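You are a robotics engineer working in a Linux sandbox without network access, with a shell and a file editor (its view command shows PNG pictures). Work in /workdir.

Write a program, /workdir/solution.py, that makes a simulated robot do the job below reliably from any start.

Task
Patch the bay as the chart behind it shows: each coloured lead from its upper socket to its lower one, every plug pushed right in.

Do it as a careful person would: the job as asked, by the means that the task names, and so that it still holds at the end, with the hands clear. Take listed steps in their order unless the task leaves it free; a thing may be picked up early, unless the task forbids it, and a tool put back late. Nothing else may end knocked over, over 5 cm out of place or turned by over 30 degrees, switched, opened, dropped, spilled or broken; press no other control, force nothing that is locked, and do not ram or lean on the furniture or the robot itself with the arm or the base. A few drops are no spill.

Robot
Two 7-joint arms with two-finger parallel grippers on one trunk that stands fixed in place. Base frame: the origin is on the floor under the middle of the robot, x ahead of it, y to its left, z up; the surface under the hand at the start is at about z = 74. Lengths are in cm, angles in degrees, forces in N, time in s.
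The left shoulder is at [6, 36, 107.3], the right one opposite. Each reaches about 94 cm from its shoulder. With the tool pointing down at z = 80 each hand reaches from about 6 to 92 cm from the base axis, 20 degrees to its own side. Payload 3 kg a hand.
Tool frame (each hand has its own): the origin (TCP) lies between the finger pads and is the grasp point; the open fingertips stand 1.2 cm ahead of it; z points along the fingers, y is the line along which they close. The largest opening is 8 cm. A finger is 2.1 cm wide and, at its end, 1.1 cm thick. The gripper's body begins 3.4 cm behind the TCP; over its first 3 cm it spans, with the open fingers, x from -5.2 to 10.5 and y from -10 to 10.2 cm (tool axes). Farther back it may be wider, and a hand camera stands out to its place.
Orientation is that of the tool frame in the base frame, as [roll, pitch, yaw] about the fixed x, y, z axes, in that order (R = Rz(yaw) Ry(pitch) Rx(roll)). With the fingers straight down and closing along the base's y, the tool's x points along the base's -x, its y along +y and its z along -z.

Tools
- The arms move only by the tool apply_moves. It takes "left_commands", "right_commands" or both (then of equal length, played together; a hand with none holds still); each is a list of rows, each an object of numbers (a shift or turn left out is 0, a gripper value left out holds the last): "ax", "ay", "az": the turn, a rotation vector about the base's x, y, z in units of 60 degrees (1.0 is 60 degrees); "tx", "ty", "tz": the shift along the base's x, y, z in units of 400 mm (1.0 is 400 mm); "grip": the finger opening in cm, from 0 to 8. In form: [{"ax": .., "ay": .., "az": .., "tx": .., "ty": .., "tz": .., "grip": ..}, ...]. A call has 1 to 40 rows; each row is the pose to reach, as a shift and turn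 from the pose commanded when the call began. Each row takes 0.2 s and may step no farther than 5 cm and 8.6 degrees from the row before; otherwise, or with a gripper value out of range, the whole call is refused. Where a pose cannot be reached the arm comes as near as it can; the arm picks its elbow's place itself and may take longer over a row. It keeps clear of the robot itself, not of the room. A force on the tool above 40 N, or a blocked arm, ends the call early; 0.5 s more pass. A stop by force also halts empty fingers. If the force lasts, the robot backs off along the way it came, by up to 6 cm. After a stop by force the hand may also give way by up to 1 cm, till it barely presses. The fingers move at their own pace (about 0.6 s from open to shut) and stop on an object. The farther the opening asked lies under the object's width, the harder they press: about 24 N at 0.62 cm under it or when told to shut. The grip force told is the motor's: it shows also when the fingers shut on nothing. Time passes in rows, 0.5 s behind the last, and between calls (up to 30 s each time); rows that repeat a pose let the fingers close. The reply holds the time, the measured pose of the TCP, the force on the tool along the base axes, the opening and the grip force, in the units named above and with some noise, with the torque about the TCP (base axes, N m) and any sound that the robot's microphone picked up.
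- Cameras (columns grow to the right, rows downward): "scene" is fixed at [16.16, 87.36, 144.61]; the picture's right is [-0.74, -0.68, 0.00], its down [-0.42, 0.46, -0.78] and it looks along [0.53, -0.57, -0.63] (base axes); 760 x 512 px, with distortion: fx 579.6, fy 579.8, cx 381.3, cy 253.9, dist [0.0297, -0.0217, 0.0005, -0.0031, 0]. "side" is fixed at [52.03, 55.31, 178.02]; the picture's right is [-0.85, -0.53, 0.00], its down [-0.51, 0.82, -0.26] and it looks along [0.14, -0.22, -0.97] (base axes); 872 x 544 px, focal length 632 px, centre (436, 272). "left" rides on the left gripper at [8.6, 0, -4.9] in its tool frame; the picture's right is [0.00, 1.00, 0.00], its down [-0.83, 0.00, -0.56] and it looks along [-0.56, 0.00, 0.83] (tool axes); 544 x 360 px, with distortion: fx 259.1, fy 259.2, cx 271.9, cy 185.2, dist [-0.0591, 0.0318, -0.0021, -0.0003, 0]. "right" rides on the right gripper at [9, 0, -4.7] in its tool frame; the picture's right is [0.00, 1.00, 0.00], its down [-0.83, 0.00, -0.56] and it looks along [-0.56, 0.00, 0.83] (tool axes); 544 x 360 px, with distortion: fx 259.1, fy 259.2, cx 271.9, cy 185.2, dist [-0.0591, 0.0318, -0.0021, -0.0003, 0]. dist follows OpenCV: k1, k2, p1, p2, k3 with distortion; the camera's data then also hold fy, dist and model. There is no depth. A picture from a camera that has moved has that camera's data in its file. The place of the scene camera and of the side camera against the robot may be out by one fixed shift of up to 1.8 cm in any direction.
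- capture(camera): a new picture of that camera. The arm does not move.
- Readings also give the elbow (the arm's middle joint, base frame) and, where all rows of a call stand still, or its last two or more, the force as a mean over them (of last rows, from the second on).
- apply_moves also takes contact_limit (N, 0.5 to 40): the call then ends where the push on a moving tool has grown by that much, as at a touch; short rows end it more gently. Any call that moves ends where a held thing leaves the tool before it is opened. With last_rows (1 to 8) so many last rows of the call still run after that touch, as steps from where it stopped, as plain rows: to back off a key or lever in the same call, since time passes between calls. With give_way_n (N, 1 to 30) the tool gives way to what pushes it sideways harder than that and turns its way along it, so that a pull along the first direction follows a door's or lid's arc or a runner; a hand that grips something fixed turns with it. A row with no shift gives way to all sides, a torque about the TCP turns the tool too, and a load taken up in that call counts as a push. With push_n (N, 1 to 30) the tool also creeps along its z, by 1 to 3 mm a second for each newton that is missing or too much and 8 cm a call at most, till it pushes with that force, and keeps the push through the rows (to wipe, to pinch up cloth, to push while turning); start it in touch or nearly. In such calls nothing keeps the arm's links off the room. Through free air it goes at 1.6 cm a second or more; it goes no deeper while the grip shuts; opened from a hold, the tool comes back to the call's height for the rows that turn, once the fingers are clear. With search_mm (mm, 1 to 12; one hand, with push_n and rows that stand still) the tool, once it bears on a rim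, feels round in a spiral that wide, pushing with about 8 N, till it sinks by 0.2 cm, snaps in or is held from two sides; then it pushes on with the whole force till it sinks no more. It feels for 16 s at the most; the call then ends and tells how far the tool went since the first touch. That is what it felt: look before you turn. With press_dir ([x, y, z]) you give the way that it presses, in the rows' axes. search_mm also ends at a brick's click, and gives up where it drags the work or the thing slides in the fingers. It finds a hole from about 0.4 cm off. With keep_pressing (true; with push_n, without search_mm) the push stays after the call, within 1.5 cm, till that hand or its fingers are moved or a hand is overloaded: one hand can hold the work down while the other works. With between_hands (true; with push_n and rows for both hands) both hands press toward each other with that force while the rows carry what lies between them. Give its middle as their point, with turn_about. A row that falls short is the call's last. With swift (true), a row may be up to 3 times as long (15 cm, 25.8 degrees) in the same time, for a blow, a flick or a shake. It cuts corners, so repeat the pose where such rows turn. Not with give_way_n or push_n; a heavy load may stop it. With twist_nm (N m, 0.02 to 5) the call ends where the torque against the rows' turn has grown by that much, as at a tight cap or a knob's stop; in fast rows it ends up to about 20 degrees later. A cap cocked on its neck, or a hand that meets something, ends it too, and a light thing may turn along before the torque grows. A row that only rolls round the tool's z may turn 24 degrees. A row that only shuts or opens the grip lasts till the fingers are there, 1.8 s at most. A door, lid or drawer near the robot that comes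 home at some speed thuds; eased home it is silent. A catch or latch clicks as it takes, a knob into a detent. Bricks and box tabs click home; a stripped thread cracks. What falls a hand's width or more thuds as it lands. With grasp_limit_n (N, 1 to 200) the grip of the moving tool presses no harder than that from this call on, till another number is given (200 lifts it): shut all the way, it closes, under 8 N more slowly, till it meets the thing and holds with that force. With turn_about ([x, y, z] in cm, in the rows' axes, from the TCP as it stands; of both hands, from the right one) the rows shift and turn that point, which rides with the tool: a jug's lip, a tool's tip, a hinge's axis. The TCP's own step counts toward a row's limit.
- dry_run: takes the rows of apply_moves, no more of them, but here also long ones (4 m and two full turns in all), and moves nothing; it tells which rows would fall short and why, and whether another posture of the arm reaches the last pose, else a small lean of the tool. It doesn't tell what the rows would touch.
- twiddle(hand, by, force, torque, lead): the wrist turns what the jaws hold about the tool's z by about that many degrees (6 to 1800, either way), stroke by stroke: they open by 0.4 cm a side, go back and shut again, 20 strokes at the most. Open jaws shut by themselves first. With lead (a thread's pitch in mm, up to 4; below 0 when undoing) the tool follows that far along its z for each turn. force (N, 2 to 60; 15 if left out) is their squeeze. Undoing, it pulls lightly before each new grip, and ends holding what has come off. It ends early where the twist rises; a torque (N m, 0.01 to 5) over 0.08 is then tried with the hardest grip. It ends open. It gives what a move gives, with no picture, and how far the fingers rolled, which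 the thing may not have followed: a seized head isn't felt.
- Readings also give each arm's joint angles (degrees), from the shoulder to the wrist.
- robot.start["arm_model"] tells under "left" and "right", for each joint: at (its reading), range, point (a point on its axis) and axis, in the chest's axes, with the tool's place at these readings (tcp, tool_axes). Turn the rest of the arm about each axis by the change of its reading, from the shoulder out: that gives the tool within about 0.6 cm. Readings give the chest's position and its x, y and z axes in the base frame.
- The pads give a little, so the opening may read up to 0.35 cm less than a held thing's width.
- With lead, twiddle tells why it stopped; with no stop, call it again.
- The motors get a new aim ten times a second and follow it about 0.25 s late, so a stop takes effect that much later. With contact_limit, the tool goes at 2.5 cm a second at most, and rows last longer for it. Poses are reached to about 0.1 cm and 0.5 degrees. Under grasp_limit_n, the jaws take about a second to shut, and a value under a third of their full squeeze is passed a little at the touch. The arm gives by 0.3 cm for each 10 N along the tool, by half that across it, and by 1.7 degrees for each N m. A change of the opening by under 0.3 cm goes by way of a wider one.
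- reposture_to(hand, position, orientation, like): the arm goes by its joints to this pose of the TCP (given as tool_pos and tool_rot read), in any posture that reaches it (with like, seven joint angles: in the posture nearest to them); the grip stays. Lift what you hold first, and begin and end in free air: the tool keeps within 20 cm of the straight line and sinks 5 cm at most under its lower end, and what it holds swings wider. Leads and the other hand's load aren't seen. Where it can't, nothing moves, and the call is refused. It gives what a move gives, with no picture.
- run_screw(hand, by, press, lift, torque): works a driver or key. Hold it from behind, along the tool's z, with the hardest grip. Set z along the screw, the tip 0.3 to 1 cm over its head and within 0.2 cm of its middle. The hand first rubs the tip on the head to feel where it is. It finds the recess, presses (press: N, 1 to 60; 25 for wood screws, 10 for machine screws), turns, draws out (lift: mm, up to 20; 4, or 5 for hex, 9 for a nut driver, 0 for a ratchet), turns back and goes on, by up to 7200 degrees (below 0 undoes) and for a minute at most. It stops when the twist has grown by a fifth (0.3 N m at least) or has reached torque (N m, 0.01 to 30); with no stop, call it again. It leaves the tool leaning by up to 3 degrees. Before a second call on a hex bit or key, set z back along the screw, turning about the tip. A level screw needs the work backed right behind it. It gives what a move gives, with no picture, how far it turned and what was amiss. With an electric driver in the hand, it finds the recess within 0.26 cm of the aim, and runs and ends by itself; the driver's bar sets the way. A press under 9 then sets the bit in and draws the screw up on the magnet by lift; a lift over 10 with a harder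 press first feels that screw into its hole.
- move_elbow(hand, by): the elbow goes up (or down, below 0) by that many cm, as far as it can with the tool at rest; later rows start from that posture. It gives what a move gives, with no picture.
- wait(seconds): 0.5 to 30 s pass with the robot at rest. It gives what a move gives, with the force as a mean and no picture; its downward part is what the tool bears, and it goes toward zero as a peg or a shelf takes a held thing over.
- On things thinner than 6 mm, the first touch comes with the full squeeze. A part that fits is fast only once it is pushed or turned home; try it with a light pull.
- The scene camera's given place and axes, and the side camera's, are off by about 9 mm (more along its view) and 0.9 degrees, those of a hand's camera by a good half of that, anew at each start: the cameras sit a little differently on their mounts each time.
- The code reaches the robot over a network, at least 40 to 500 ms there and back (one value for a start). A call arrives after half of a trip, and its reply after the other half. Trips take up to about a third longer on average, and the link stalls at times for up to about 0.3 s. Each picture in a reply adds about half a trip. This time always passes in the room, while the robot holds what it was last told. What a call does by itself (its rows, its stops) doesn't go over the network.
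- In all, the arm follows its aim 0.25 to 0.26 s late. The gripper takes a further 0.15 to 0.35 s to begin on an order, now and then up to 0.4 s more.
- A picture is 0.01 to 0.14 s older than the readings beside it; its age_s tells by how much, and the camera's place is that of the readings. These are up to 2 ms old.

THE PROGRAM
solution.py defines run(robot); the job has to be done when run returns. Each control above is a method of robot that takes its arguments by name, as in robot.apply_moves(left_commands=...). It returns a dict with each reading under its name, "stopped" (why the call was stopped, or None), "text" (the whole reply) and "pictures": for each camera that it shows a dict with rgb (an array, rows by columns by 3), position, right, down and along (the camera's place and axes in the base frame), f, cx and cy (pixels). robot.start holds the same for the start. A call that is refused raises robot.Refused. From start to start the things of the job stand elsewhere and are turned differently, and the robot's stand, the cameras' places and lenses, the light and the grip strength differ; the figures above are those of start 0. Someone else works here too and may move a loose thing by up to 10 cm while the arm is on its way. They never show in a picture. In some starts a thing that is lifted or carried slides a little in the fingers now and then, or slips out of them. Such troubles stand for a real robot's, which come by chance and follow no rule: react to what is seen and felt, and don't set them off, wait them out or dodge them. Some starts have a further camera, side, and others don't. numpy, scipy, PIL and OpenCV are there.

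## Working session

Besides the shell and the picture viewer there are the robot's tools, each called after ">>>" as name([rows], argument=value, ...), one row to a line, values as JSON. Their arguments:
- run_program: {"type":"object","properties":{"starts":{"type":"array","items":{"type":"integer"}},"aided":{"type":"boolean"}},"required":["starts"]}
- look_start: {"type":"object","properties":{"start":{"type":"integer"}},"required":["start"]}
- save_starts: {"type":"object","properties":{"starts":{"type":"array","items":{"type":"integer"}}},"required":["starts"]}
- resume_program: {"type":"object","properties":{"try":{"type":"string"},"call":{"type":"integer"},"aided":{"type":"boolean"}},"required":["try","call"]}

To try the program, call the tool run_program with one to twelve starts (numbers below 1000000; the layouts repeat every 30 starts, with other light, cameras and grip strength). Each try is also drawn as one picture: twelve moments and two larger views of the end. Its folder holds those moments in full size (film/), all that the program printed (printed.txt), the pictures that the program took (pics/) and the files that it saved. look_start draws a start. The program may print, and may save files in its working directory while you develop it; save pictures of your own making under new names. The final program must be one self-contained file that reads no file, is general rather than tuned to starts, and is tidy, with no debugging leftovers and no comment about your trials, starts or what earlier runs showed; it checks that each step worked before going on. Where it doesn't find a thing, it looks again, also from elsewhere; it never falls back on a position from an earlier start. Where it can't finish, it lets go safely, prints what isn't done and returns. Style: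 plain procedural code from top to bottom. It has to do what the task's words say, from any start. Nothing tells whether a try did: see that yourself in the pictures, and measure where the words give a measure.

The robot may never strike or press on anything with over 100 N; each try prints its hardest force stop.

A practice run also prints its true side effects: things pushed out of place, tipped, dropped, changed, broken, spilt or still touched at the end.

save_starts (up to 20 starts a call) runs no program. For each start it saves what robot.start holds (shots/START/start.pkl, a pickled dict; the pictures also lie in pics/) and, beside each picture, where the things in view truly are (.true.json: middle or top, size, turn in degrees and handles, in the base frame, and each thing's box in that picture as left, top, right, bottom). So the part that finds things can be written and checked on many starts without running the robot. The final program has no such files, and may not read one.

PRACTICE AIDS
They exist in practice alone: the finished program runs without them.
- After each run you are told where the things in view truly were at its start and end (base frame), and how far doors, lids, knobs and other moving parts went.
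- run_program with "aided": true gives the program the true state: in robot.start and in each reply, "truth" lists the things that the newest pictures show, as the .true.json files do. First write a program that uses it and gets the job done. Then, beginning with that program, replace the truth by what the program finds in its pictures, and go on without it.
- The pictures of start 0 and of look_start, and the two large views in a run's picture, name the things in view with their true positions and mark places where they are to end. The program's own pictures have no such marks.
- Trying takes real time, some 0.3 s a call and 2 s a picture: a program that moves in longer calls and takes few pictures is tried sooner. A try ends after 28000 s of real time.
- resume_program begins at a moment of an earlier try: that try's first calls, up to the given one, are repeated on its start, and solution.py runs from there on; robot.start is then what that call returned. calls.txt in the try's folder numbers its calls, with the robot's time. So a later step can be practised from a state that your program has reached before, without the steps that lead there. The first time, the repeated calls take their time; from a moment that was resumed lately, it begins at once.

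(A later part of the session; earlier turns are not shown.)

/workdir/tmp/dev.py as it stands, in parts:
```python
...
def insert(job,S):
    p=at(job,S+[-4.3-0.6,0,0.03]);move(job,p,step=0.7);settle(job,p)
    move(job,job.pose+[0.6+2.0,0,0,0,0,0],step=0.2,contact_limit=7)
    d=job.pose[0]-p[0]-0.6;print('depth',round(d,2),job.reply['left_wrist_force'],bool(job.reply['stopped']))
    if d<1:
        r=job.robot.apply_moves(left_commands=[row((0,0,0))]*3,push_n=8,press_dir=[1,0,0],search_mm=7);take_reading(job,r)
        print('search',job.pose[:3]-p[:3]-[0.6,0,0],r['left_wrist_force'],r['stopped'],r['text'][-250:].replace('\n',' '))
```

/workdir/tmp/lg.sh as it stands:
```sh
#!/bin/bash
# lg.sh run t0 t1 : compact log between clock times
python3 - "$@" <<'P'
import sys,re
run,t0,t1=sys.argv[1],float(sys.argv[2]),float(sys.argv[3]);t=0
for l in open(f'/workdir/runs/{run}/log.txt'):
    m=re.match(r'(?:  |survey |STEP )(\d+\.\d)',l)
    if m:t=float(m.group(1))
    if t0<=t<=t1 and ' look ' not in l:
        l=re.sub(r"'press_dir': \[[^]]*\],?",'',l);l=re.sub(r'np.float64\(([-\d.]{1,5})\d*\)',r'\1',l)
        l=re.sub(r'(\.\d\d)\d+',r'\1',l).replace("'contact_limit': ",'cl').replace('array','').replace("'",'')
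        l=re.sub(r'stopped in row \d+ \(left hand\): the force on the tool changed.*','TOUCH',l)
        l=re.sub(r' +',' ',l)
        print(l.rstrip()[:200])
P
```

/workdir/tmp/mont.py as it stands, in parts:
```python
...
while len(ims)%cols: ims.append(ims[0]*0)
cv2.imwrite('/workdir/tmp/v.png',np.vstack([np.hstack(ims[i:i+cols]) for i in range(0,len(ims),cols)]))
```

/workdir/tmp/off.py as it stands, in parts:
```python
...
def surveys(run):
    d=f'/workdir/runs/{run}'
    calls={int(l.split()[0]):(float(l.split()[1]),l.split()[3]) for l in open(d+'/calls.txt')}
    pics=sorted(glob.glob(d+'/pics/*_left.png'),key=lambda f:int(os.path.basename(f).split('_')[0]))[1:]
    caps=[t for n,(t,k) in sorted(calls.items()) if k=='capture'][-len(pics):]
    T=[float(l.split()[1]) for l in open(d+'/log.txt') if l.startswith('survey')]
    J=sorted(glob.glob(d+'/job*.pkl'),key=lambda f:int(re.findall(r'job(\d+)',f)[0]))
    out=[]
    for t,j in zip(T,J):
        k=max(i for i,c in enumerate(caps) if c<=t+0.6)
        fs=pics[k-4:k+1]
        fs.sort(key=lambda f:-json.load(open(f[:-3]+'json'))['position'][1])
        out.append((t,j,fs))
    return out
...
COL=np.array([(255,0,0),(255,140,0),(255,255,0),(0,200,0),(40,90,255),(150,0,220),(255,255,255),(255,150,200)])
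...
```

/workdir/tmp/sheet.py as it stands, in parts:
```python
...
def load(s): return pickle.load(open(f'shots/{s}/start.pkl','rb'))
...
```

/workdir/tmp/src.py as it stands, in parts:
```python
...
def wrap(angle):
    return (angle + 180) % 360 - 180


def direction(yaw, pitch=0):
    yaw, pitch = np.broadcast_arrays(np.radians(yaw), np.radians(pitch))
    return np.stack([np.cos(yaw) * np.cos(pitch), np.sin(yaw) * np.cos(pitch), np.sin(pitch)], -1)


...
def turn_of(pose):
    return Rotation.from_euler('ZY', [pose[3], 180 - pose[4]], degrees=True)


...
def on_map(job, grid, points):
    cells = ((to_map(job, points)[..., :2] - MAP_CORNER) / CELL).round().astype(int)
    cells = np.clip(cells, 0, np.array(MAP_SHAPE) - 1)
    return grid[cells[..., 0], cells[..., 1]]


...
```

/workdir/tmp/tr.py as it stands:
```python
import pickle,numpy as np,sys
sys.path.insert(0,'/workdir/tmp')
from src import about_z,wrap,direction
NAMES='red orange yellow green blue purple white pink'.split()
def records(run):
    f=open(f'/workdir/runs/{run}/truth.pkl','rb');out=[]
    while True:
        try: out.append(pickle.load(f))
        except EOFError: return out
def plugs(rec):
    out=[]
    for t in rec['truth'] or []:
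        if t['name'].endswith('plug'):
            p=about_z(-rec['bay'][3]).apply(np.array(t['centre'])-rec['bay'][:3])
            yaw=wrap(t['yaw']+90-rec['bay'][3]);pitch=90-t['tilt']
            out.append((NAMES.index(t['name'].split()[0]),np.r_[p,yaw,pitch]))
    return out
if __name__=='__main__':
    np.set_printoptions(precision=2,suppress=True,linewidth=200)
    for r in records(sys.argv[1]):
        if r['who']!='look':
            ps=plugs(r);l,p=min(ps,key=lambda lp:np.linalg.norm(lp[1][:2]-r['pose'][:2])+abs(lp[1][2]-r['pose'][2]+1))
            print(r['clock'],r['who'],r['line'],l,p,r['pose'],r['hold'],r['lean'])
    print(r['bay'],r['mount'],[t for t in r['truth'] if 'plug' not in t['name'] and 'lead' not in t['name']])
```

```bash
cd /workdir; tmp/lg.sh 019_start6 674 816 | grep -v "^ plug [^27]\|hover\|withdraw\|bay" | cut -c1-200; grep -h "above 40\|40 N\|blocked" runs/019_start*/log.txt | cut -c1-330 | head
```

```text
survey 674.7 unseen [] emptied set() [131, 158, 168, 114, 171, 156, 97, 129]
 plug 2 [-20.65 16.19 0.83 109.12 -0.09] 0.9 0.81
 plug 7 [-18.24 12.19 0.88 101.39 1.3 ] 0.89 0.91
STEP 674.7 socket 10 lead 2 half []
 option {cost: 2.34, pose: ([-20.49, 15.72, 1.62, 121.12, 7.91]), opening: 3, style: (8, 12, 0.5, 0.55), plug: ([-20.65, 16.19, 0.83, 109.12, -0.09]), extra: 0, side: 0}
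 close [-20.65 16.21 0.79 109.12 -0.11] [-0. 0.02 -0.04 0. -0.02] 0.93
 697.4 move feel [-20.51 15.85 1.51 121.2 7.9 ] [-0.5, -0.3, -0.3] 2.96 0.1 {cl5}
 703.1 set_grip take_plug [-20.51 15.85 1.54 121.2 7.9 ] [-0.3, -0.6, 0.8] 1.91 22.1
 704.4 set_grip fill [-20.53 15.84 1.43 121.2 7.9 ] [0.0, -0.1, -0.1] 3.02 0.1
RESULT False
survey 721.9 unseen [] emptied set() [128, 153, 161, 125, 188, 149, 93, 143]
 plug 2 [-20.66 16.13 0.77 110.93 -0.03] 0.76 0.84
 plug 7 [-18.21 12.19 0.81 103.77 0.24] 0.94 0.9
STEP 721.9 socket 10 lead 2 half []
 option {cost: 4.84, pose: ([-20.48, 15.66, 1.55, 122.93, 7.97]), opening: 3, style: (8, 12, 0.5, 0.55), plug: ([-20.66, 16.13, 0.77, 110.93, -0.03]), extra: 0, side: 0}
 cable namespace(cost=5.88, pose=([ -12.91, 1.29, 1.42, -174.99, 0. ]), opening=2, plug=([ -32.09, -0.39, 1.02, -174.99, 0. ]), middle=([-12.91, 1.29, 1.02]))
 close [-20.7 16.16 0.77 111.25 0.05] [-0.04 0.04 -0. 0.32 0.08] 0.93
 746.5 move feel [-20.47 15.72 1.35 123.28 8. ] [-0.2, 0.1, 0.3] 3.05 0.1 {cl5}
 752.2 set_grip take_plug [-20.47 15.71 1.37 123.18 8. ] [0.5, 0.1, 0.9] 1.92 22.4
 753.4 set_grip fill [-20.48 15.71 1.3 123.18 8. ] [0.1, 0.1, 0.9] 3.04 0.1
RESULT False
survey 769.6 unseen [] emptied set() [134, 144, 141, 92, 161, 158, 104, 133]
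 out 1 0.1 0.49 0.48
 plug 2 [-20.72 16.14 0.77 109.98 -0.43] 0.87 0.79
 plug 7 [-18.23 12.3 0.75 103.16 0. ] 0.88 0.9
STEP 769.6 socket 10 lead 2 half []
 option {cost: 7.34, pose: ([-20.55, 15.68, 1.56, 121.98, 7.57]), opening: 3, style: (8, 12, 0.5, 0.55), plug: ([-20.72, 16.14, 0.77, 109.98, -0.43]), extra: 0, side: 0}
 cable namespace(cost=5.80, pose=([ -13.16, 1.26, 1.43, -177.03, 0. ]), opening=2, plug=([ -31.8 , 0.3 , 1.03, -177.03, 0. ]), middle=([-13.16, 1.26, 1.03]))
 close cable 0.91 [ 0.01 -0.1 0. ]
 791.6 move feel [ -13.02 0.88 1.2 -176.99 -0.1 ] [-0.6, -0.3, 1.2] 2.04 0.6 {cl3}
 792.6 set_grip move_by_cable [ -13.1 0.97 1.21 -176.99 0. ] [-1.3, 1.1, 2.4] 0.45 4.0 stopped in row 1 (left hand): the force on the tool passed its limit at 40 N (the readings are from after the sto
 park [ -31.8 0.3 1.03 -177.03 0. ] [ -13.71 7.34 1.7 -111.96 0. ]
 795.4 move feel [ -10.39 1.05 3.88 -176.99 -0.2 ] [0.2, -0.7, 0.5] 1.51 0.1 {cl5} TOUCH
 796.5 move feel [ -10.41 1.05 3.8 -176.99 -0.4 ] [-2.0, 0.2, 0.9] 1.51 0.1 {cl4} TOUCH
 797.8 set_grip put_down [ -10.4 1.05 3.79 -176.99 -0.4 ] [-0.3, 0.1, -0.3] 3.03 0.1
 798.9 set_grip move_by_cable [ -10.42 1.04 3.81 -177.09 -0.3 ] [-2.0, -0.2, 1.0] 2.53 0.2
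RESULT False
  792.6 set_grip move_by_cable [ -13.1     0.97    1.21 -176.99    0.  ] [-1.3, 1.1, 2.4] 0.45 4.0  stopped in row 1 (left hand): the force on the tool passed its limit at 40 N (the readings are from after the stop); the commanded pose is now the measured one 
```

```bash
cd /workdir; tmp/lg.sh 019_start6 344 385 | cut -c1-160; tmp/lg.sh 019_start4 96 125 | cut -c1-160;  tmp/lg.sh 019_start26 698 730 | cut -c1-160; python3 tmp/tr.py 019_start4 | awk '$1<125' | cut -c1-120
```

```text
 346.1 move feel [-4.43 10.39 7.71 0.12 7.9 ] [0.5, 0.7, 1.2] 1.28 21.6 {cl5} TOUCH
 direct [ 0.34 -0.11 -0.08 0.12 0.1 ]
 366.8 start_pin fill [-2.17 10.49 7.84 -0.42 6.3 ] [-7.6, -5.4, -9.3] 1.28 21.8 {search_mm: 8, push_n: 8, }
 pin [ 2.6 -0.01 0.05 -0.42 -1.5 ]
 369.2 set_grip fill [-2.17 10.49 7.82 -0.42 6.4 ] [-0.6, -0.1, 0.4] 2.18 0.1
 371.9 move feel [-5.56 10.93 8.54 0.31 28. ] [0.4, 0.2, 0.2] 2.18 0.1 {cl6}
 short of [-6.02 10.5 7.65 0. 27. ]
 373.2 set_grip push_home [-5.64 10.89 8.52 0.26 28. ] [-0.4, 0.4, 0.3] 0.76 0.1
 376.5 move feel [-4. 10.44 8.29 0.01 27.4 ] [-1.9, 0.5, 4.9] 0.79 1.0 {cl17} TOUCH
 home 9 -0.02 False False
 377.4 move push_home [-4.4 10.45 8.11 0.11 27.5 ] [1.1, -0.4, 3.3] 0.84 1.9
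 379.5 move feel [-3.39 10.48 7.77 -0.09 26.7 ] [-7.6, -0.9, 7.0] 1.29 12.0 {cl24}
 home 9 -0.63 False False
 381.8 set_grip push_home [-3.41 10.45 7.82 -0.09 26.7 ] [-0.5, -0.5, 0.5] 2.19 0.1
 383.8 move push_home [-5.32 10.73 7.53 -0.09 26.8 ] [0.1, -1.1, -0.2] 2.19 0.2
RESULT False
 96.6 move feel [-4.11 -2.14 3.81 -0.11 26.4 ] [1.7, 0.3, 0.0] 1.2 42.0 {cl5} TOUCH
 direct [ 1.3 -0.04 0.06 -0.11 0.4 ]
 114.5 start_pin fill [-3.1 -2.17 3.95 0.58 24.9 ] [-3.6, 6.1, -13.4] 1.25 42.0 {search_mm: 8, push_n: 8, }
 pin [ 2.31 -0.07 0.2 0.58 -1.1 ]
 117.3 set_grip fill [-3.1 -2.18 3.88 0.57 25.2 ] [0.0, 0.0, 0.8] 2.23 0.1
 119.6 move feel [-5.59 -2.58 4.59 -0.4 28. ] [-0.3, -0.2, -0.9] 2.23 0.0 {cl6}
 short of [-6.02 -2.1 3.45 0. 27. ]
 120.9 set_grip push_home [-5.59 -2.6 4.57 -0.44 28. ] [-0.1, 0.9, 0.7] 0.88 0.1
 124.4 move feel [-3.48 -2.14 4.46 -0.05 27.1 ] [-2.6, 0.3, 4.2] 0.84 0.9 {cl17} TOUCH
 home 4 -0.54 False False
 698.9 move feel [-3.48 14.74 7.58 -0.25 7.8 ] [2.5, 0.9, -2.2] 1.26 36.2 {cl5} TOUCH
 direct [ 1.24 0.04 -0.07 -0.25 -0.2 ]
 717.1 start_pin fill [-2.53 14.75 7.81 0.39 6.41] [-4.6, 6.3, -12.2] 1.26 36.4 {search_mm: 8, push_n: 8, }
 pin [ 2.19 0.05 0.16 0.39 -1.59]
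 719.3 set_grip fill [-2.52 14.76 7.89 0.28 6.61] [-0.2, -0.3, 0.4] 2.17 0.2
 721.7 move feel [-5.65 14.3 8.53 -0.54 28.2 ] [-0.1, 0.8, 0.1] 2.17 0.0 {cl6}
 short of [-6.02 14.7 7.65 0. 27. ]
 722.9 set_grip push_home [-5.65 14.27 8.51 -0.54 28.1 ] [-0.3, -0.1, -0.4] 0.9 0.1
 726.4 move feel [-3.24 14.7 8.46 -0.19 27.1 ] [-7.8, 0.5, 14.3] 1.04 10.2 {cl17}
 short of [-3.12 14.7 7.65 0. 27. ]
 home 8 -0.78 False False
 727.2 move push_home [-3.69 14.73 8.28 -0.19 27.2 ] [-5.4, -0.1, 11.0] 0.97 8.1
 729.3 move feel [-3.19 14.73 7.81 0.22 27.2 ] [-9.3, 0.8, 12.9] 1.29 19.0 {cl24}
 home 8 -0.83 False False
53.4 take_plug 831 2 [-6.61  6.43  0.74 -0.1   0.  ] [-8.84 10.64  5.56 -0.17 26.8 ] None None
59.0 take_plug 849 2 [-6.61  6.43  0.74 -0.1   0.  ] [-8.68 10.95  1.65 -0.42 26.  ] [-0.57 -0.    1.34] 26.000859607373
92.2 start_pin 905 2 [-6.62  2.13  0.74 -0.1   0.  ] [-6.77 -2.1   3.68 -0.05 25.8 ] [-0.57 -0.    1.34] 26.000859607373
114.5 start_pin 918 2 [-6.62  2.13  0.74 -0.1   0.  ] [-3.1  -2.17  3.95  0.58 24.9 ] [-0.57 -0.    1.34] 26.00085960737
```

```bash
cd /workdir; cat > tmp/tr2.py <<'E'
# plug truth vs. estimate at close look / after grasp / before pin / after pin
import sys,re;sys.path.insert(0,'/workdir/tmp')
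from tr import *
from src import turn_of
np.set_printoptions(precision=2,suppress=True,linewidth=200)
def table(run):
    recs=[r for r in records(run) if r['who']!='look']
    steps=[(float(l.split()[1]),int(l.split()[3]),int(l.split()[5])) for l in open(f'/workdir/runs/{run}/log.txt') if l.startswith('STEP')]
    text=open(f'/workdir/runs/{run}/log.txt').read().split('STEP')[1:]
    out=[]
    for (t,s,l),(t2,_,_),tx in zip(steps,steps[1:]+[(1e9,0,0)],text):
        rs=[r for r in recs if t<r['clock']<t2]
        m=re.search(r'  close \[([^]]*)\] \[([^]]*)\] (\S+)',tx)
        if not m: continue
        est=np.array(m.group(1).split(),float);sur=est-np.array(m.group(2).split(),float)
        def true(r,near):
            c=[p for k,p in plugs(r) if k==l]
            c=[np.r_[p[:3]-0.9*direction(*p[3:]),p[3:]] if abs(wrap(p[3]-near[3]))<90 else np.r_[p[:3]-0.9*direction(p[3]+180,-p[4]),wrap(p[3]+180),-p[4]] for p in c]
            c=[p for p in c if np.linalg.norm(p[:3]-near[:3])<2]
            return min(c,key=lambda p:np.linalg.norm(p[:3]-near[:3])) if c else None
        d=dict(t=t,s=s,l=l,est=est,sur=sur,true=true(rs[0],est),text=tx)
        for r,name in zip(rs[1:],('grasp','before','after')):
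            if r['hold'] is None: continue
            b=np.r_[r['pose'][:3]+turn_of(r['pose']).apply(r['hold']),r['pose'][3],r['pose'][4]-r['lean']]
            tr_=true(r,b); d[name]=None if tr_ is None else tr_-b
        out.append(d)
    return out
if __name__=='__main__':
  for run in sys.argv[1:]:
    print(run)
    for d in table(run):
        e=lambda v:'-' if v is None else '(%.1f %.1f %.2f %.0f %.0f)'%(v[0],v[1],v[2],wrap(v[3]),v[4])
        m=re.search(r'direct \[([^]]*)\]',d['text'])
        print('%6.0f s%-2d l%d'%(d['t'],d['s'],d['l']),'true',e(d['true']),'z,p est %.2f %.0f sur %.2f %.0f'%(d['est'][2],d['est'][4],d['sur'][2],d['sur'][4]),'|',e(d.get('grasp')),e(d.get('before')),e(d.get('after')),m and m.group(1).split()[0])
E
python3 tmp/tr2.py 019_start4 019_start21 019_start1
```

```text
019_start4
    37 s4  l7 true - z,p est 0.69 0 sur 0.67 1 | - - - 1.3
   187 s0  l1 true (-7.6 -19.4 0.74 -0 0) z,p est 0.70 0 sur 0.69 1 | (0.0 0.0 0.06 -0 -1) (-0.1 0.0 0.10 -0 -1) (0.0 0.0 0.02 0 0) 1.41
   275 s1  l3 true (-7.5 -15.1 0.74 -0 0) z,p est 0.66 0 sur 0.67 0 | (0.1 0.0 0.04 -0 0) (0.1 -0.0 0.10 0 -0) (0.1 -0.0 0.09 0 0) 1.62
   360 s9  l1 true (-20.5 1.4 0.86 -94 5) z,p est 0.99 0 sur 1.20 -2 | (0.0 -0.1 -0.12 -1 5) (0.1 0.0 -0.12 -2 5) (0.1 -0.0 0.11 -0 -7) 0.19
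   427 s3  l2 true (-7.1 2.1 0.74 -0 0) z,p est 0.70 0 sur 0.70 0 | (0.0 -0.0 0.04 -0 0) (0.1 0.0 0.08 -0 -0) (0.1 0.0 0.05 0 0) 1.41
   515 s2  l0 true (-8.0 23.3 0.74 16 0) z,p est 0.70 0 sur 0.75 0 | (0.0 0.0 0.04 0 0) (-0.0 -0.0 0.06 1 -1) (-0.0 -0.0 0.07 0 1) 1.42
   602 s8  l0 true (-18.0 -9.3 0.74 -96 0) z,p est 0.70 -0 sur 0.96 0 | (-0.0 -0.1 0.04 0 0) (0.2 0.0 0.12 -0 -0) (0.1 0.0 0.04 0 0) 1.36
   668 s10 l2 true (-18.9 16.7 0.74 107 0) z,p est 0.73 -0 sur 0.80 0 | (-0.0 0.1 0.04 0 0) (0.1 0.0 0.09 1 -0) (0.1 -0.0 0.07 0 -0) 1.59
   732 s11 l3 true (-10.5 22.7 0.62 73 8) z,p est 0.83 -4 sur 0.83 -3 | (-0.0 0.2 -0.18 -3 10) (0.2 0.1 0.02 -1 2) (0.2 -0.0 0.04 -1 2) 0.06
   807 s7  l6 true - z,p est 0.55 -9 sur 0.67 -0 | - - - 0.25
   918 s5  l4 true (-5.0 28.9 0.74 -8 0) z,p est 0.70 0 sur 0.71 0 | (0.1 0.0 0.04 0 0) (0.0 0.0 0.08 -0 -1) (-0.0 0.0 0.03 -0 2) 1.22
  1071 s12 l4 true (-17.7 8.0 0.74 94 0) z,p est 0.75 -0 sur 0.88 0 | (0.0 0.1 0.04 0 0) (0.1 0.0 0.03 0 -0) (0.1 0.0 0.05 0 -0) 1.32
  1135 s6  l5 true - z,p est 0.71 -0 sur 0.71 0 | - - - 1.65
  1228 s13 l5 true - z,p est 0.71 -0 sur 0.83 -0 | - - - 1.3
  1310 s7  l6 true - z,p est 0.62 -2 sur 0.80 -0 | - - - 1.36
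  1393 s14 l6 true - z,p est 0.76 0 sur 0.73 -0 | - - - 1.32
  1506 s15 l7 true - z,p est 0.71 0 sur 0.87 3 | - - - 1.57
019_start21
    45 s4  l7 true - z,p est 0.35 0 sur 0.59 0 | - - - 0.32
   149 s3  l2 true (-7.4 2.2 0.70 -0 0) z,p est 0.69 2 sur 0.63 0 | (0.2 0.1 -0.00 0 0) (0.2 -0.0 -0.07 1 -3) (0.2 0.0 -0.16 1 0) 1.08
   250 s2  l0 true (-7.4 19.4 0.70 -0 0) z,p est 0.69 0 sur 0.70 -0 | (0.1 0.0 -0.00 1 0) (0.2 -0.0 0.08 -0 0) (0.0 0.0 0.10 0 -1) 1.21
   363 s1  l3 true (-7.4 -11.1 0.70 7 0) z,p est 0.73 -9 sur 0.71 -2 | (0.2 0.0 -0.02 -1 8) (0.2 0.1 0.28 -2 -9) (0.0 0.0 1.44 -7 -45) 0.05
   510 s1  l3 true (-13.1 38.0 1.40 -13 -13) z,p est 0.94 7 sur 0.78 0 | (0.4 0.0 0.32 -1 -18) - - None
   603 s7  l6 true - z,p est 0.65 -5 sur 0.71 -0 | - - - 0.14
   705 s5  l4 true (-4.1 29.7 0.70 24 0) z,p est 0.70 0 sur 0.73 0 | (0.1 0.0 -0.00 1 0) (0.1 0.0 0.09 -0 -1) (0.1 0.1 -0.02 0 0) 1.36
   869 s12 l4 true (-22.1 5.7 0.70 116 0) z,p est 0.72 -0 sur 0.71 -0 | (0.0 0.2 0.01 0 -1) (0.2 0.0 0.05 0 -1) (0.2 0.0 0.10 -1 -0) 1.22
   961 s6  l5 true - z,p est 0.70 0 sur 0.70 0 | - - - 1.39
  1062 s13 l5 true - z,p est 0.87 -5 sur 0.89 -2 | - - - 0.58
  1140 s14 l6 true - z,p est 0.77 0 sur 0.75 -1 | - - - 1.52
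  1219 s15 l7 true - z,p est 0.75 -0 sur 0.83 -0 | - - - 1.4
  1294 s1  l3 true (-4.4 9.2 0.70 -4 0) z,p est 0.70 -1 sur 0.80 -0 | (0.2 -0.0 -0.02 0 1) (0.1 0.0 -0.01 -0 1) (0.1 -0.0 0.01 -0 -0) 1.35
  1390 s11 l3 true (-18.9 -4.8 0.70 -99 0) z,p est 0.70 -0 sur 0.74 -0 | (0.0 0.0 -0.00 -0 0) (0.0 -0.0 0.05 0 -0) (-0.0 -0.0 0.02 -0 -0) 1.52
  1464 s10 l2 true (-19.7 15.4 0.70 107 0) z,p est 0.73 -0 sur 0.71 -0 | (-0.1 0.2 -0.00 1 0) (0.1 0.1 0.09 0 -1) (0.2 -0.1 0.08 0 -1) 1.59
  1695 s0  l1 true (-7.0 -20.5 0.70 -2 -0) z,p est 0.70 0 sur 0.70 0 | (0.1 -0.0 -0.02 0 1) (0.1 -0.0 -0.09 -2 1) (0.2 -0.0 -0.13 -0 2) 1.17
  1790 s9  l1 true (-17.5 1.1 0.82 -93 -8) z,p est 0.98 -6 sur 0.95 0 | (-0.1 0.1 -0.06 3 -2) (-0.1 -0.1 -0.13 0 -1) (-0.1 -0.0 -0.12 1 -1) 0.3
019_start1
    41 s4  l7 true - z,p est 0.70 0 sur 0.61 0 | - - - 0.03
   173 s0  l1 true (-2.3 -25.0 0.69 12 0) z,p est 0.75 0 sur 0.82 1 | (-0.1 -0.0 -0.01 0 0) (0.0 -0.1 0.03 0 -1) (-0.0 0.0 -0.03 0 1) 1.41
   266 s1  l3 true (-7.5 -15.0 0.69 0 0) z,p est 0.64 -0 sur 0.70 0 | (0.0 0.0 -0.01 0 0) (-0.0 0.0 0.06 -0 -1) (0.1 0.0 0.04 0 0) 1.62
   359 s9  l1 true (-19.1 -0.0 0.66 -99 2) z,p est 0.70 -0 sur 1.02 -3 | (-0.0 -0.0 -0.04 -0 2) (-0.0 0.0 -0.00 -0 2) (0.0 0.1 0.02 -0 0) 1.33
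   422 s3  l2 true (-7.5 2.2 0.69 0 0) z,p est 0.70 0 sur 0.78 -0 | (0.0 0.0 -0.01 -0 0) (0.0 0.0 0.00 0 0) (0.0 -0.0 0.07 -0 -1) 1.36
   509 s2  l0 true (-7.5 19.4 0.69 0 0) z,p est 0.70 -0 sur 0.70 0 | (-0.0 0.0 -0.01 -0 0) (-0.0 -0.0 0.00 0 0) (-0.0 -0.0 -0.02 -0 0) 1.41
   599 s8  l0 true (-18.2 21.1 0.69 98 0) z,p est 0.70 -0 sur 0.89 -0 | (-0.0 0.2 -0.01 0 0) (0.1 -0.0 0.07 -1 -3) (0.2 0.0 0.05 0 -1) 0.88
   667 s10 l2 true (-20.0 15.2 0.69 105 0) z,p est 0.70 0 sur 0.71 -0 | (-0.0 0.1 -0.01 -0 0) (0.2 0.0 -0.04 0 0) (0.1 0.0 0.00 0 0) 1.65
   734 s11 l3 true (-14.8 23.3 0.66 108 2) z,p est 0.70 -0 sur 0.83 -0 | (-0.0 0.2 -0.03 -1 1) (0.2 -0.0 -0.02 -0 1) (0.2 -0.0 0.06 -0 0) 1.21
   819 s7  l6 true - z,p est 0.70 0 sur 0.71 -0 | - - - 1.28
   919 s5  l4 true (-3.7 27.6 0.69 -25 0) z,p est 0.70 -0 sur 0.79 0 | (0.0 -0.0 -0.01 0 0) (0.1 -0.0 0.09 1 -4) (0.0 -0.0 -0.15 1 -1) 1.18
  1008 s6  l5 true - z,p est 0.74 0 sur 0.73 -0 | - - - 1.65
  1141 s14 l6 true - z,p est 0.74 -4 sur 1.04 0 | - - - 1.18
  1222 s4  l7 true - z,p est 0.86 -0 sur 0.72 0 | - - - 0.73
  1312 s15 l7 true - z,p est 0.73 -0 sur 0.72 -1 | - - - 1.61
  1373 s13 l5 true - z,p est 0.73 -0 sur 0.75 -0 | - - - 0.35
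  1448 s12 l4 true (-17.2 7.0 0.69 96 0) z,p est 0.69 -0 sur 0.79 -0 | (-0.0 0.1 -0.01 -1 0) (0.2 -0.1 0.01 0 0) (0.2 0.0 -0.09 0 1) 1.2
```

```bash
cd /workdir; cat > tmp/tm.py <<'E'
# tm.py run t0 t1 [cols]: top maps of the saved surveys (x down = toward the bay, y right = left)
import sys;sys.path.insert(0,'/workdir/tmp')
from off import *
def draw(job,s=9,y0=-42,y1=42):
    im=np.full((36*s,(y1-y0)*s,3),50,np.uint8)
    px=lambda p:(int((p[1]-y0)*s),int((p[0]+29)*s))
    g=np.stack(np.meshgrid(np.arange(im.shape[0])/s-29,np.arange(im.shape[1])/s+y0,indexing='ij'),-1);g=np.dstack([g,0*g[...,0]])
    im[on_map(job,job.table,g)]=80; im[on_map(job,job.blocked,g)]//=2
    cv2.rectangle(im,px((0,-17.8)),px((8,17.8)),(10,10,10),-1)
    pts=sorted([(p[2],l,p) for l,t in enumerate(job.traces) for p in t],key=lambda a:a[0])
    for z,l,p in pts: cv2.circle(im,px(p),int(1+(p[3]>0.3)*2+(z>2)),COL[l][::-1].tolist(),-1)
    for l,ps in enumerate(job.plugs):
        for p in ps: cv2.arrowedLine(im,px(p),px(p[:3]+4.3*direction(p[3])),(255,255,0),1)
    return im
if __name__=='__main__':
    ims=[]
    for spec in sys.argv[2:]:
        run,t0,t1=spec.split(':');t0,t1=float(t0),float(t1)
        J=sorted(glob.glob(f'/workdir/runs/{run}/job*.pkl'),key=lambda f:int(re.findall(r'job(\d+)',f)[0]))
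        T=[float(l.split()[1]) for l in open(f'/workdir/runs/{run}/log.txt') if l.startswith('survey')]
        for t,j in zip(T,J[1:]):
            if t0<=t<=t1:
                job=SimpleNamespace(**pickle.load(open(j,'rb')));im=draw(job)
                cv2.putText(im,f'{run} {t}',(3,14),0,0.5,(0,255,255),1);ims.append(im)
    cols=int(sys.argv[1])
    while len(ims)%cols: ims.append(ims[0]*0)
    cv2.imwrite('/workdir/tmp/v.png',np.vstack([np.hstack(ims[i:i+cols]) for i in range(0,len(ims),cols)]))
E
python3 tmp/tm.py 2 019_start20:1030:1270 019_start2:890:1010; tmp/lg.sh 019_start20 1122 1215 | grep -v "^ plug [^4]\|hover\|withdraw\|bay" | cut -c1-170
```

```text
survey 1122.9 unseen [] emptied set() [142, 185, 136, 144, 187, 151, 145, 135]
 plug 4 [-19. 9.1 0.84 94.1 0.14] 0.91 0.9
STEP 1122.9 socket 12 lead 4 half []
 option {cost: 9.1, pose: ([-18.97, 8.6 , 1.62, 94.1 , 8.14]), opening: 3, style: (8, 0, 0.5, 0.55), plug: ([-19. , 9.1 , 0.84, 94.1 , 0.14]), extra: 0, side: 0}
 cable namespace(cost=5.87, pose=([ -13.31, -6.04, 1.6 , -182.43, 0. ]), opening=2, plug=([-32.45, -5.23, 1.2 , 177.57, 0. ]), middle=([-13.31, -6.04, 1.2 ]))
 close cable 0.93 [-0. -0. 0.]
 1143.8 move feel [ -13.39 -6.02 1.45 -182.64 -0.4 ] [0.6, 0.2, 0.3] 1.99 0.1 {cl3}
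 1145.2 set_grip move_by_cable [ -13.37 -5.94 1.42 -182.64 -0.4 ] [-0.2, -0.4, 0.0] 0.35 26.0
 park [-32.45 -5.23 1.2 177.57 0. ] [ -15.78 -1.48 1.71 -100.21 -0.4 ]
 1150.5 move feel [ -10.46 -5.86 9.78 -179.44 -0.1 ] [1.7, -0.7, -2.0] 0.35 26.2 {cl5} TOUCH
 1154.9 move feel [ -10.63 -5.92 3.35 -179.44 -0.3 ] [-1.5, 0.4, -0.2] 0.35 26.1 {cl4} TOUCH
 1156.0 set_grip put_down [ -10.53 -5.85 3.38 -179.54 -0.6 ] [-1.8, -0.7, 1.1] 3.07 0.0
 1157.8 set_grip move_by_cable [ -10.54 -5.86 3.41 -179.64 -0.4 ] [-1.3, -0.6, -0.2] 2.57 0.1
RESULT False
survey 1175.7 unseen [] emptied set() [143, 181, 140, 132, 163, 142, 129, 194]
 plug 4 [-16.92 8.59 0.88 102.94 -0.33] 0.84 0.89
STEP 1175.7 socket 12 lead 4 half []
 option {cost: 10.7, pose: ([-16.81, 8.11, 1.66, 102.94, 7.67]), opening: 2.3, style: (8, 0, 0.5, 0.55), plug: ([-16.92, 8.59, 0.88, 102.94, -0.33]), extra: 0, side: 0}
 cable namespace(cost=5.63, pose=([-14.88, -5.14, 3.55, -46.95, 0. ]), opening=2, plug=([-25.52, 6.25, 3.15, 133.05, 0. ]), middle=([-14.88, -5.14, 3.15]))
 close cable 0.9 [-0. -0. 0.]
 1191.5 move feel [-14.69 -5.04 3.58 -46.64 0.1 ] [0.9, 0.0, 0.0] 2.02 0.0 {cl3}
 1192.8 set_grip move_by_cable [-14.71 -5.03 3.57 -46.64 0.1 ] [0.6, 0.3, -0.1] 0.32 26.1
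 park [-25.52 6.25 3.15 133.05 0. ] [-14.97 -8.71 1.7 -67.69 0.1 ]
 1197.7 move feel [-14.01 -8.26 9.86 -59.34 -0.1 ] [3.0, 1.0, -2.3] 0.31 25.9 {cl5} TOUCH
 1202.6 move feel [-13.99 -8.13 1.8 -59.24 0. ] [1.1, -0.5, 0.1] 0.31 25.7 {cl4}
 1203.8 set_grip put_down [-13.99 -8.12 1.8 -59.24 0. ] [-1.3, -0.2, -0.7] 3.0 0.0
 1204.9 set_grip move_by_cable [-13.99 -8.13 1.8 -59.24 0. ] [-0.7, 0.1, -0.3] 2.51 0.1
RESULT False
```

View /workdir/tmp/v.png

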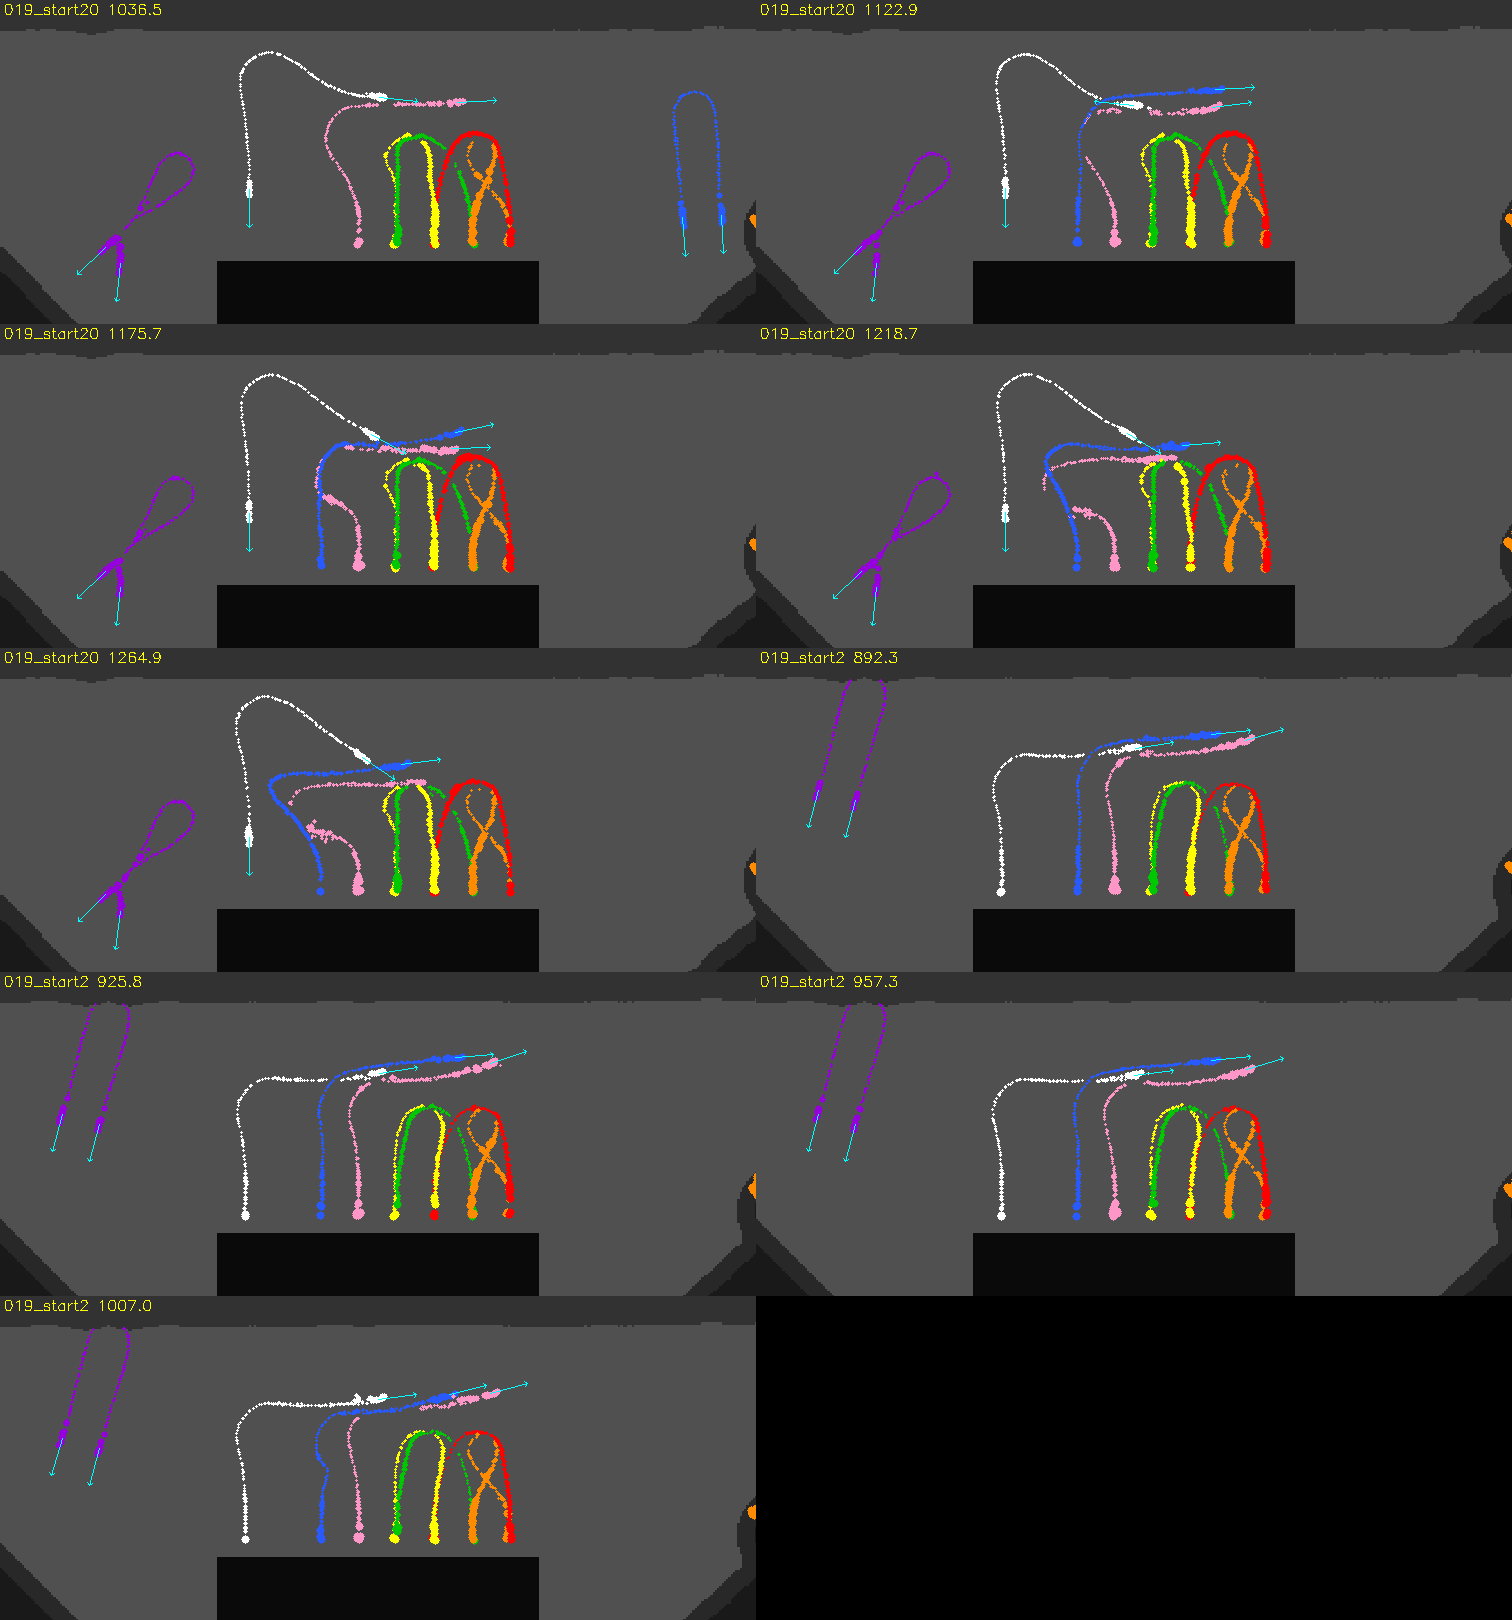

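```bash
cd /workdir; tmp/lg.sh 019_start15 1030 1070 | grep -v "^ plug [^6]\|hover\|withdraw\|bay" | cut -c1-150; tmp/lg.sh 019_start5 1230 1320 | grep -v "^ plug\|hover\|withdraw" | cut -c1-150; tmp/lg.sh 019_start7 374 404 | grep -v "^ plug [^1]\|hover\|withdraw" | cut -c1-150;  tmp/lg.sh 019_start26 268 300 | grep -v "^ plug\|hover\|withdraw" | cut -c1-150; python3 tmp/tm.py 2 019_start15:980:1070 019_start15:1400:1500 019_start6:1040:1230
```

```text
 1032.4 move feel [ -6.71 -14.69 3.84 -0.1 26.2 ] [-0.5, 0.2, 0.5] 1.2 44.9 {cl6}
 1035.2 move feel [ -5.25 -14.74 3.75 -0.1 26.2 ] [-0.7, -0.4, -0.2] 1.2 44.8 {cl5} TOUCH
 direct [ 0.18 -0.04 -0.01 -0.1 0.02]
 1041.3 start_pin fill [ -4.17 -14.79 3.85 0.7 25.8 ] [-1.5, -0.2, 0.3] 1.2 44.6 {search_mm: 8, push_n: 8, } stopped in row 3 (left hand): it sank and
 pin [ 1.26 -0.09 0.09 0.7 -0.38]
 1042.8 start_pin fill [ -4.09 -14.79 3.63 0.89 28.4 ] [-5.9, 1.3, 0.6] 1.2 44.9 {turn_about: [4.57, 0.09, -1.04], push_n: 8, }
 rock [ 1.34 -0.09 -0.13 0.89 2.22]
 1044.6 set_grip fill [ -4.09 -14.79 3.63 0.89 28.5 ] [0.4, 0.5, 0.3] 2.22 0.1
 1046.3 move feel [ -5.77 -14.68 3.37 -0.15 27.2 ] [0.6, 1.1, 0.8] 2.22 0.1 {cl6}
 1047.5 set_grip push_home [ -5.79 -14.68 3.45 -0.15 27.2 ] [-1.5, 0.3, 1.3] 0.84 1.1
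 1050.2 move feel [ -4.64 -14.78 3.76 -0.25 26.7 ] [-1.8, 0.4, 4.7] 0.85 2.5 {cl17} TOUCH
 home 7 0.62 False False
 1051.1 move push_home [ -5.07 -14.73 3.6 -0.31 27.3 ] [1.3, -0.1, 4.3] 0.85 1.8
 1054.0 move feel [ -3.98 -14.75 3.82 -0. 26. ] [-1.9, -0.2, 7.0] 0.88 3.3 {cl24} TOUCH
 home 7 -0.04 False True
 1055.4 move push_home [ -5.54 -14.69 3.4 0.05 26.8 ] [-1.0, 0.3, -0.1] 2.18 0.0
RESULT True
survey 1068.8 unseen [] emptied {7} [131, 154, 116, 113, 163, 130, 171, 139]
 out 3 0.2 0.68 0.68
 plug 6 [-17.91 -0.08 0.71 90.96 0.01] 0.97 0.83
 plug 6 [ -3.2 -14.69 2.73 -0.91 -0.41] 0.9 0.81
STEP 1068.8 socket 6 lead 5 half []
 option {cost: 0.0, pose: ([-15.4 , -30.27, 1.69, -32.53, 26. ]), opening: 3, style: (26, 0, 1.1, 0.55), plug: ([-14.47, -30.86, 0.71, -32.53, -0. ]),
 option {cost: 0.0, pose: ([-13.08, -26.89, 1.68, -32.18, 26.16]), opening: 3, style: (26, 0, 1.1, 0.55), plug: ([-12.15, -27.48, 0.69, -32.18, 0.16])
 1230.7 move feel [ -6.07 -14.73 7.56 -0.3 8.1 ] [0.0, 0.4, 0.7] 1.27 21.0 {cl6}
 1235.0 move feel [ -3.13 -14.63 7.73 0.36 7.9 ] [2.5, 0.4, -2.8] 1.26 21.0 {cl5} TOUCH
 direct [ 1.58 0.07 0. 0.36 -0.4 ]
 pin [ 1.58 0.07 0. 0.36 -0.4 ]
 1236.3 set_grip fill [ -3.2 -14.73 7.85 0.34 8.7 ] [0.0, -0.8, 0.2] 2.14 0.1
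 1238.5 move feel [ -5.95 -14.73 7.65 -0.21 26.7 ] [0.3, -0.1, -0.5] 2.14 0.1 {cl6}
 1239.6 set_grip push_home [ -5.96 -14.7 7.62 -0.11 26.6 ] [0.2, -0.4, -0.4] 0.94 0.3
 1242.5 move feel [ -4.7 -14.68 7.55 -0.07 26.8 ] [-0.1, -0.5, 0.2] 0.94 0.0 {cl17} TOUCH
 home 15 0.68 False False
 1243.2 move push_home [ -5.23 -14.67 7.57 -0.15 27.2 ] [-0.2, -0.3, -0.1] 0.94 0.1
 1246.9 move feel [ -3.1 -14.8 7.67 0.14 26.8 ] [-0.6, 0.2, 0.1] 1.82 0.0 {cl24} snap
 home 15 -0.92 True False
 1248.1 set_grip push_home [ -3.14 -14.7 7.67 0.24 26.8 ] [0.5, 0.3, -0.7] 2.23 0.1
 1249.9 move push_home [ -5.56 -14.74 7.76 0.24 26.9 ] [-0.3, -1.7, 0.6] 2.23 0.1
RESULT False
 bay [0.3 0.07 0. 0.3 ] 0.96
survey 1261.5 unseen [] emptied set() [137, 183, 151, 92, 151, 143, 155, 124]
 out 0 0.2 0.47 0.46
 out 1 0.3 0.45 0.41
STEP 1261.5 socket 15 lead 7 half [15]
 1271.4 move feel [ -6.74 -14.81 16. -0.16 27.1 ] [0.5, 0.8, -0.8] 2.15 0.0 {cl6}
 1276.3 move feel [ -6.5 -14.79 7.55 -0.16 27.1 ] [-0.9, 0.0, 0.3] 2.15 0.1 {cl6}
 1277.5 move feel [ -6.16 -14.64 7.73 0.32 26.7 ] [0.9, -0.5, 0.8] 2.15 0.1 {cl6}
 1278.6 set_grip push_home [ -6.16 -14.62 7.73 0.32 26.7 ] [-0.3, 0.1, -0.4] 0.94 0.4
 1282.3 move feel [ -3.96 -14.72 7.64 -0.25 26.8 ] [-0.5, 0.4, 0.6] 0.94 0.1 {cl17} TOUCH
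 home 15 -0.06 False False
 1283.0 move push_home [ -4.39 -14.68 7.68 -0.25 26.9 ] [0.1, -0.6, 0.5] 0.94 0.0
 1285.0 move feel [ -3.66 -14.85 7.67 0.18 26.8 ] [-17.5, -0.7, 2.2] 0.93 0.1 {cl24}
 home 15 -0.36 False False
 1285.8 move push_home [ -3.72 -14.7 7.6 0.2 27.1 ] [-2.8, -0.9, 0.6] 0.93 0.3
 1287.4 move push_home [ -5.55 -14.7 7.62 0.2 27.2 ] [-0.1, 0.2, 0.0] 2.25 0.1
RESULT False
 bay [ 0.19 -0.11 0. 0.45] 0.96
survey 1298.4 unseen [] emptied set() [150, 189, 157, 75, 146, 141, 129, 110]
 out 4 0.4 0.31 0.27
 out 0 0.2 0.48 0.46
 out 1 0.3 0.48 0.45
 out 3 0.2 0.31 0.3
 out 2 0.2 0.66 0.62
STEP 1298.4 socket 15 lead 7 half [15]
 1307.3 move feel [ -6.52 -14.79 16.18 -0.05 26.9 ] [-0.8, -0.8, 0.2] 2.16 0.1 {cl6}
 1312.2 move feel [ -6.6 -14.78 7.65 -0.07 27.2 ] [0.2, -0.4, 0.4] 2.16 0.1 {cl6}
 1313.2 move feel [ -6.03 -14.79 7.68 -0.05 26.8 ] [0.1, 0.1, -0.6] 2.16 0.0 {cl6}
 1314.3 set_grip push_home [ -6.03 -14.74 7.68 -0.01 26.8 ] [0.4, 0.9, -0.2] 0.94 0.1
 1317.9 move feel [ -3.99 -14.78 7.61 0.04 27. ] [-1.8, 1.1, 0.1] 0.95 0.3 {cl17} TOUCH
 home 15 -0.03 False False
 1318.7 move push_home [ -4.41 -14.67 7.62 -0.05 27.5 ] [0.0, 0.8, -0.2] 0.94 0.1
 377.0 move feel [-3.18 10.45 7.7 0.24 7.8 ] [1.6, -0.4, -0.7] 1.25 36.4 {cl5} TOUCH
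 direct [ 1.55 -0.05 -0.04 0.24 -0.25]
 pin [ 1.55 -0.05 -0.04 0.24 -0.25]
 378.7 set_grip fill [-3.27 10.52 7.77 0.24 7.8 ] [0.1, 0.6, 0.1] 2.13 0.0
 380.8 move feel [-5.98 10.51 7.64 0.18 27.3 ] [0.0, -0.6, 0.1] 2.13 0.1 {cl6}
 382.2 set_grip push_home [-6.01 10.49 7.65 0.18 27.3 ] [0.0, -0.8, -0.1] 0.92 0.0
 386.2 move feel [-3.78 10.5 7.56 -0.03 26.7 ] [-2.7, 1.2, 0.0] 1.29 21.7 {cl17} TOUCH
 home 9 -0.24 False False
 387.7 set_grip push_home [-3.73 10.44 7.56 0.09 27. ] [0.1, -0.7, -0.2] 2.16 0.3
 389.5 move push_home [-5.56 10.49 7.64 0.07 26.7 ] [0.6, -0.4, 0.6] 2.16 0.1
RESULT False
 bay [0. 0. 0. 0.] 0.99
survey 403.6 unseen [] emptied {9} [165, 148, 153, 187, 166, 148, 124, 183]
 out 1 0.2 0.4 0.4
 plug 1 [-3.24 10.5 6.48 0.07 5.34] 0.86 0.81
STEP 403.6 socket 9 lead 1 half []
 option {cost: 0.18, pose: ([-3.82, 10.5 , 7.34, 0.07, 22.34]), opening: 3, style: (17, 0, 0.5, 0.55), plug: ([-3.24, 10.5 , 6.48, 0.07, 5.34]), extra
 270.9 start_pin fill [-2.96 10.45 3.87 0.56 26.04] [-9.5, 10.2, 3.0] 1.23 36.2 {search_mm: 8, push_n: 8, }
 pin [ 2.19 -0.05 0.03 0.56 -0.26]
 273.2 set_grip fill [-2.96 10.49 3.87 0.46 26.14] [-0.6, 0.0, 0.2] 2.17 0.0
 274.6 move feel [-3.65 10.03 3.61 -0.1 26.4 ] [-1.2, 2.7, 0.9] 2.21 1.4 {cl6} TOUCH
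 276.5 set_grip push_home [-3.66 10.34 3.6 0.31 26.7 ] [-1.2, 9.0, 0.4] 1.28 21.4
 278.6 set_grip push_home [-3.67 10.39 3.59 0.25 26.7 ] [-0.3, 0.5, -0.2] 2.17 0.0
 280.8 move feel [-6.61 9.91 3.5 -0.56 26.7 ] [-0.1, 0.3, -0.4] 2.17 0.1 {cl6}
 282.0 set_grip push_home [-6.64 9.96 3.5 -0.53 27.1 ] [1.2, 2.3, -0.5] 0.81 1.2
 285.3 move feel [-4.94 10.38 3.34 -0.45 26.7 ] [1.9, 2.4, 0.4] 0.8 0.7 {cl17} TOUCH
 home 1 0.92 True False
 286.1 move push_home [-5.28 10.25 3.35 -0.43 27. ] [1.3, 1.2, -0.1] 0.77 0.5
 288.4 move feel [-4.92 10.37 3.18 -0.14 26.1 ] [-0.9, 0.9, 0.3] 0.76 0.0 {cl24} TOUCH
 home 1 0.9 False False
 289.2 move push_home [-5.5 10.26 3.15 -0.14 26.1 ] [-0.4, 0.2, -0.4] 0.76 0.0
 290.4 move push_home [-5.51 10.35 3.17 -0.14 26.1 ] [-0.1, -0.8, 0.7] 2.18 0.1
RESULT False
```

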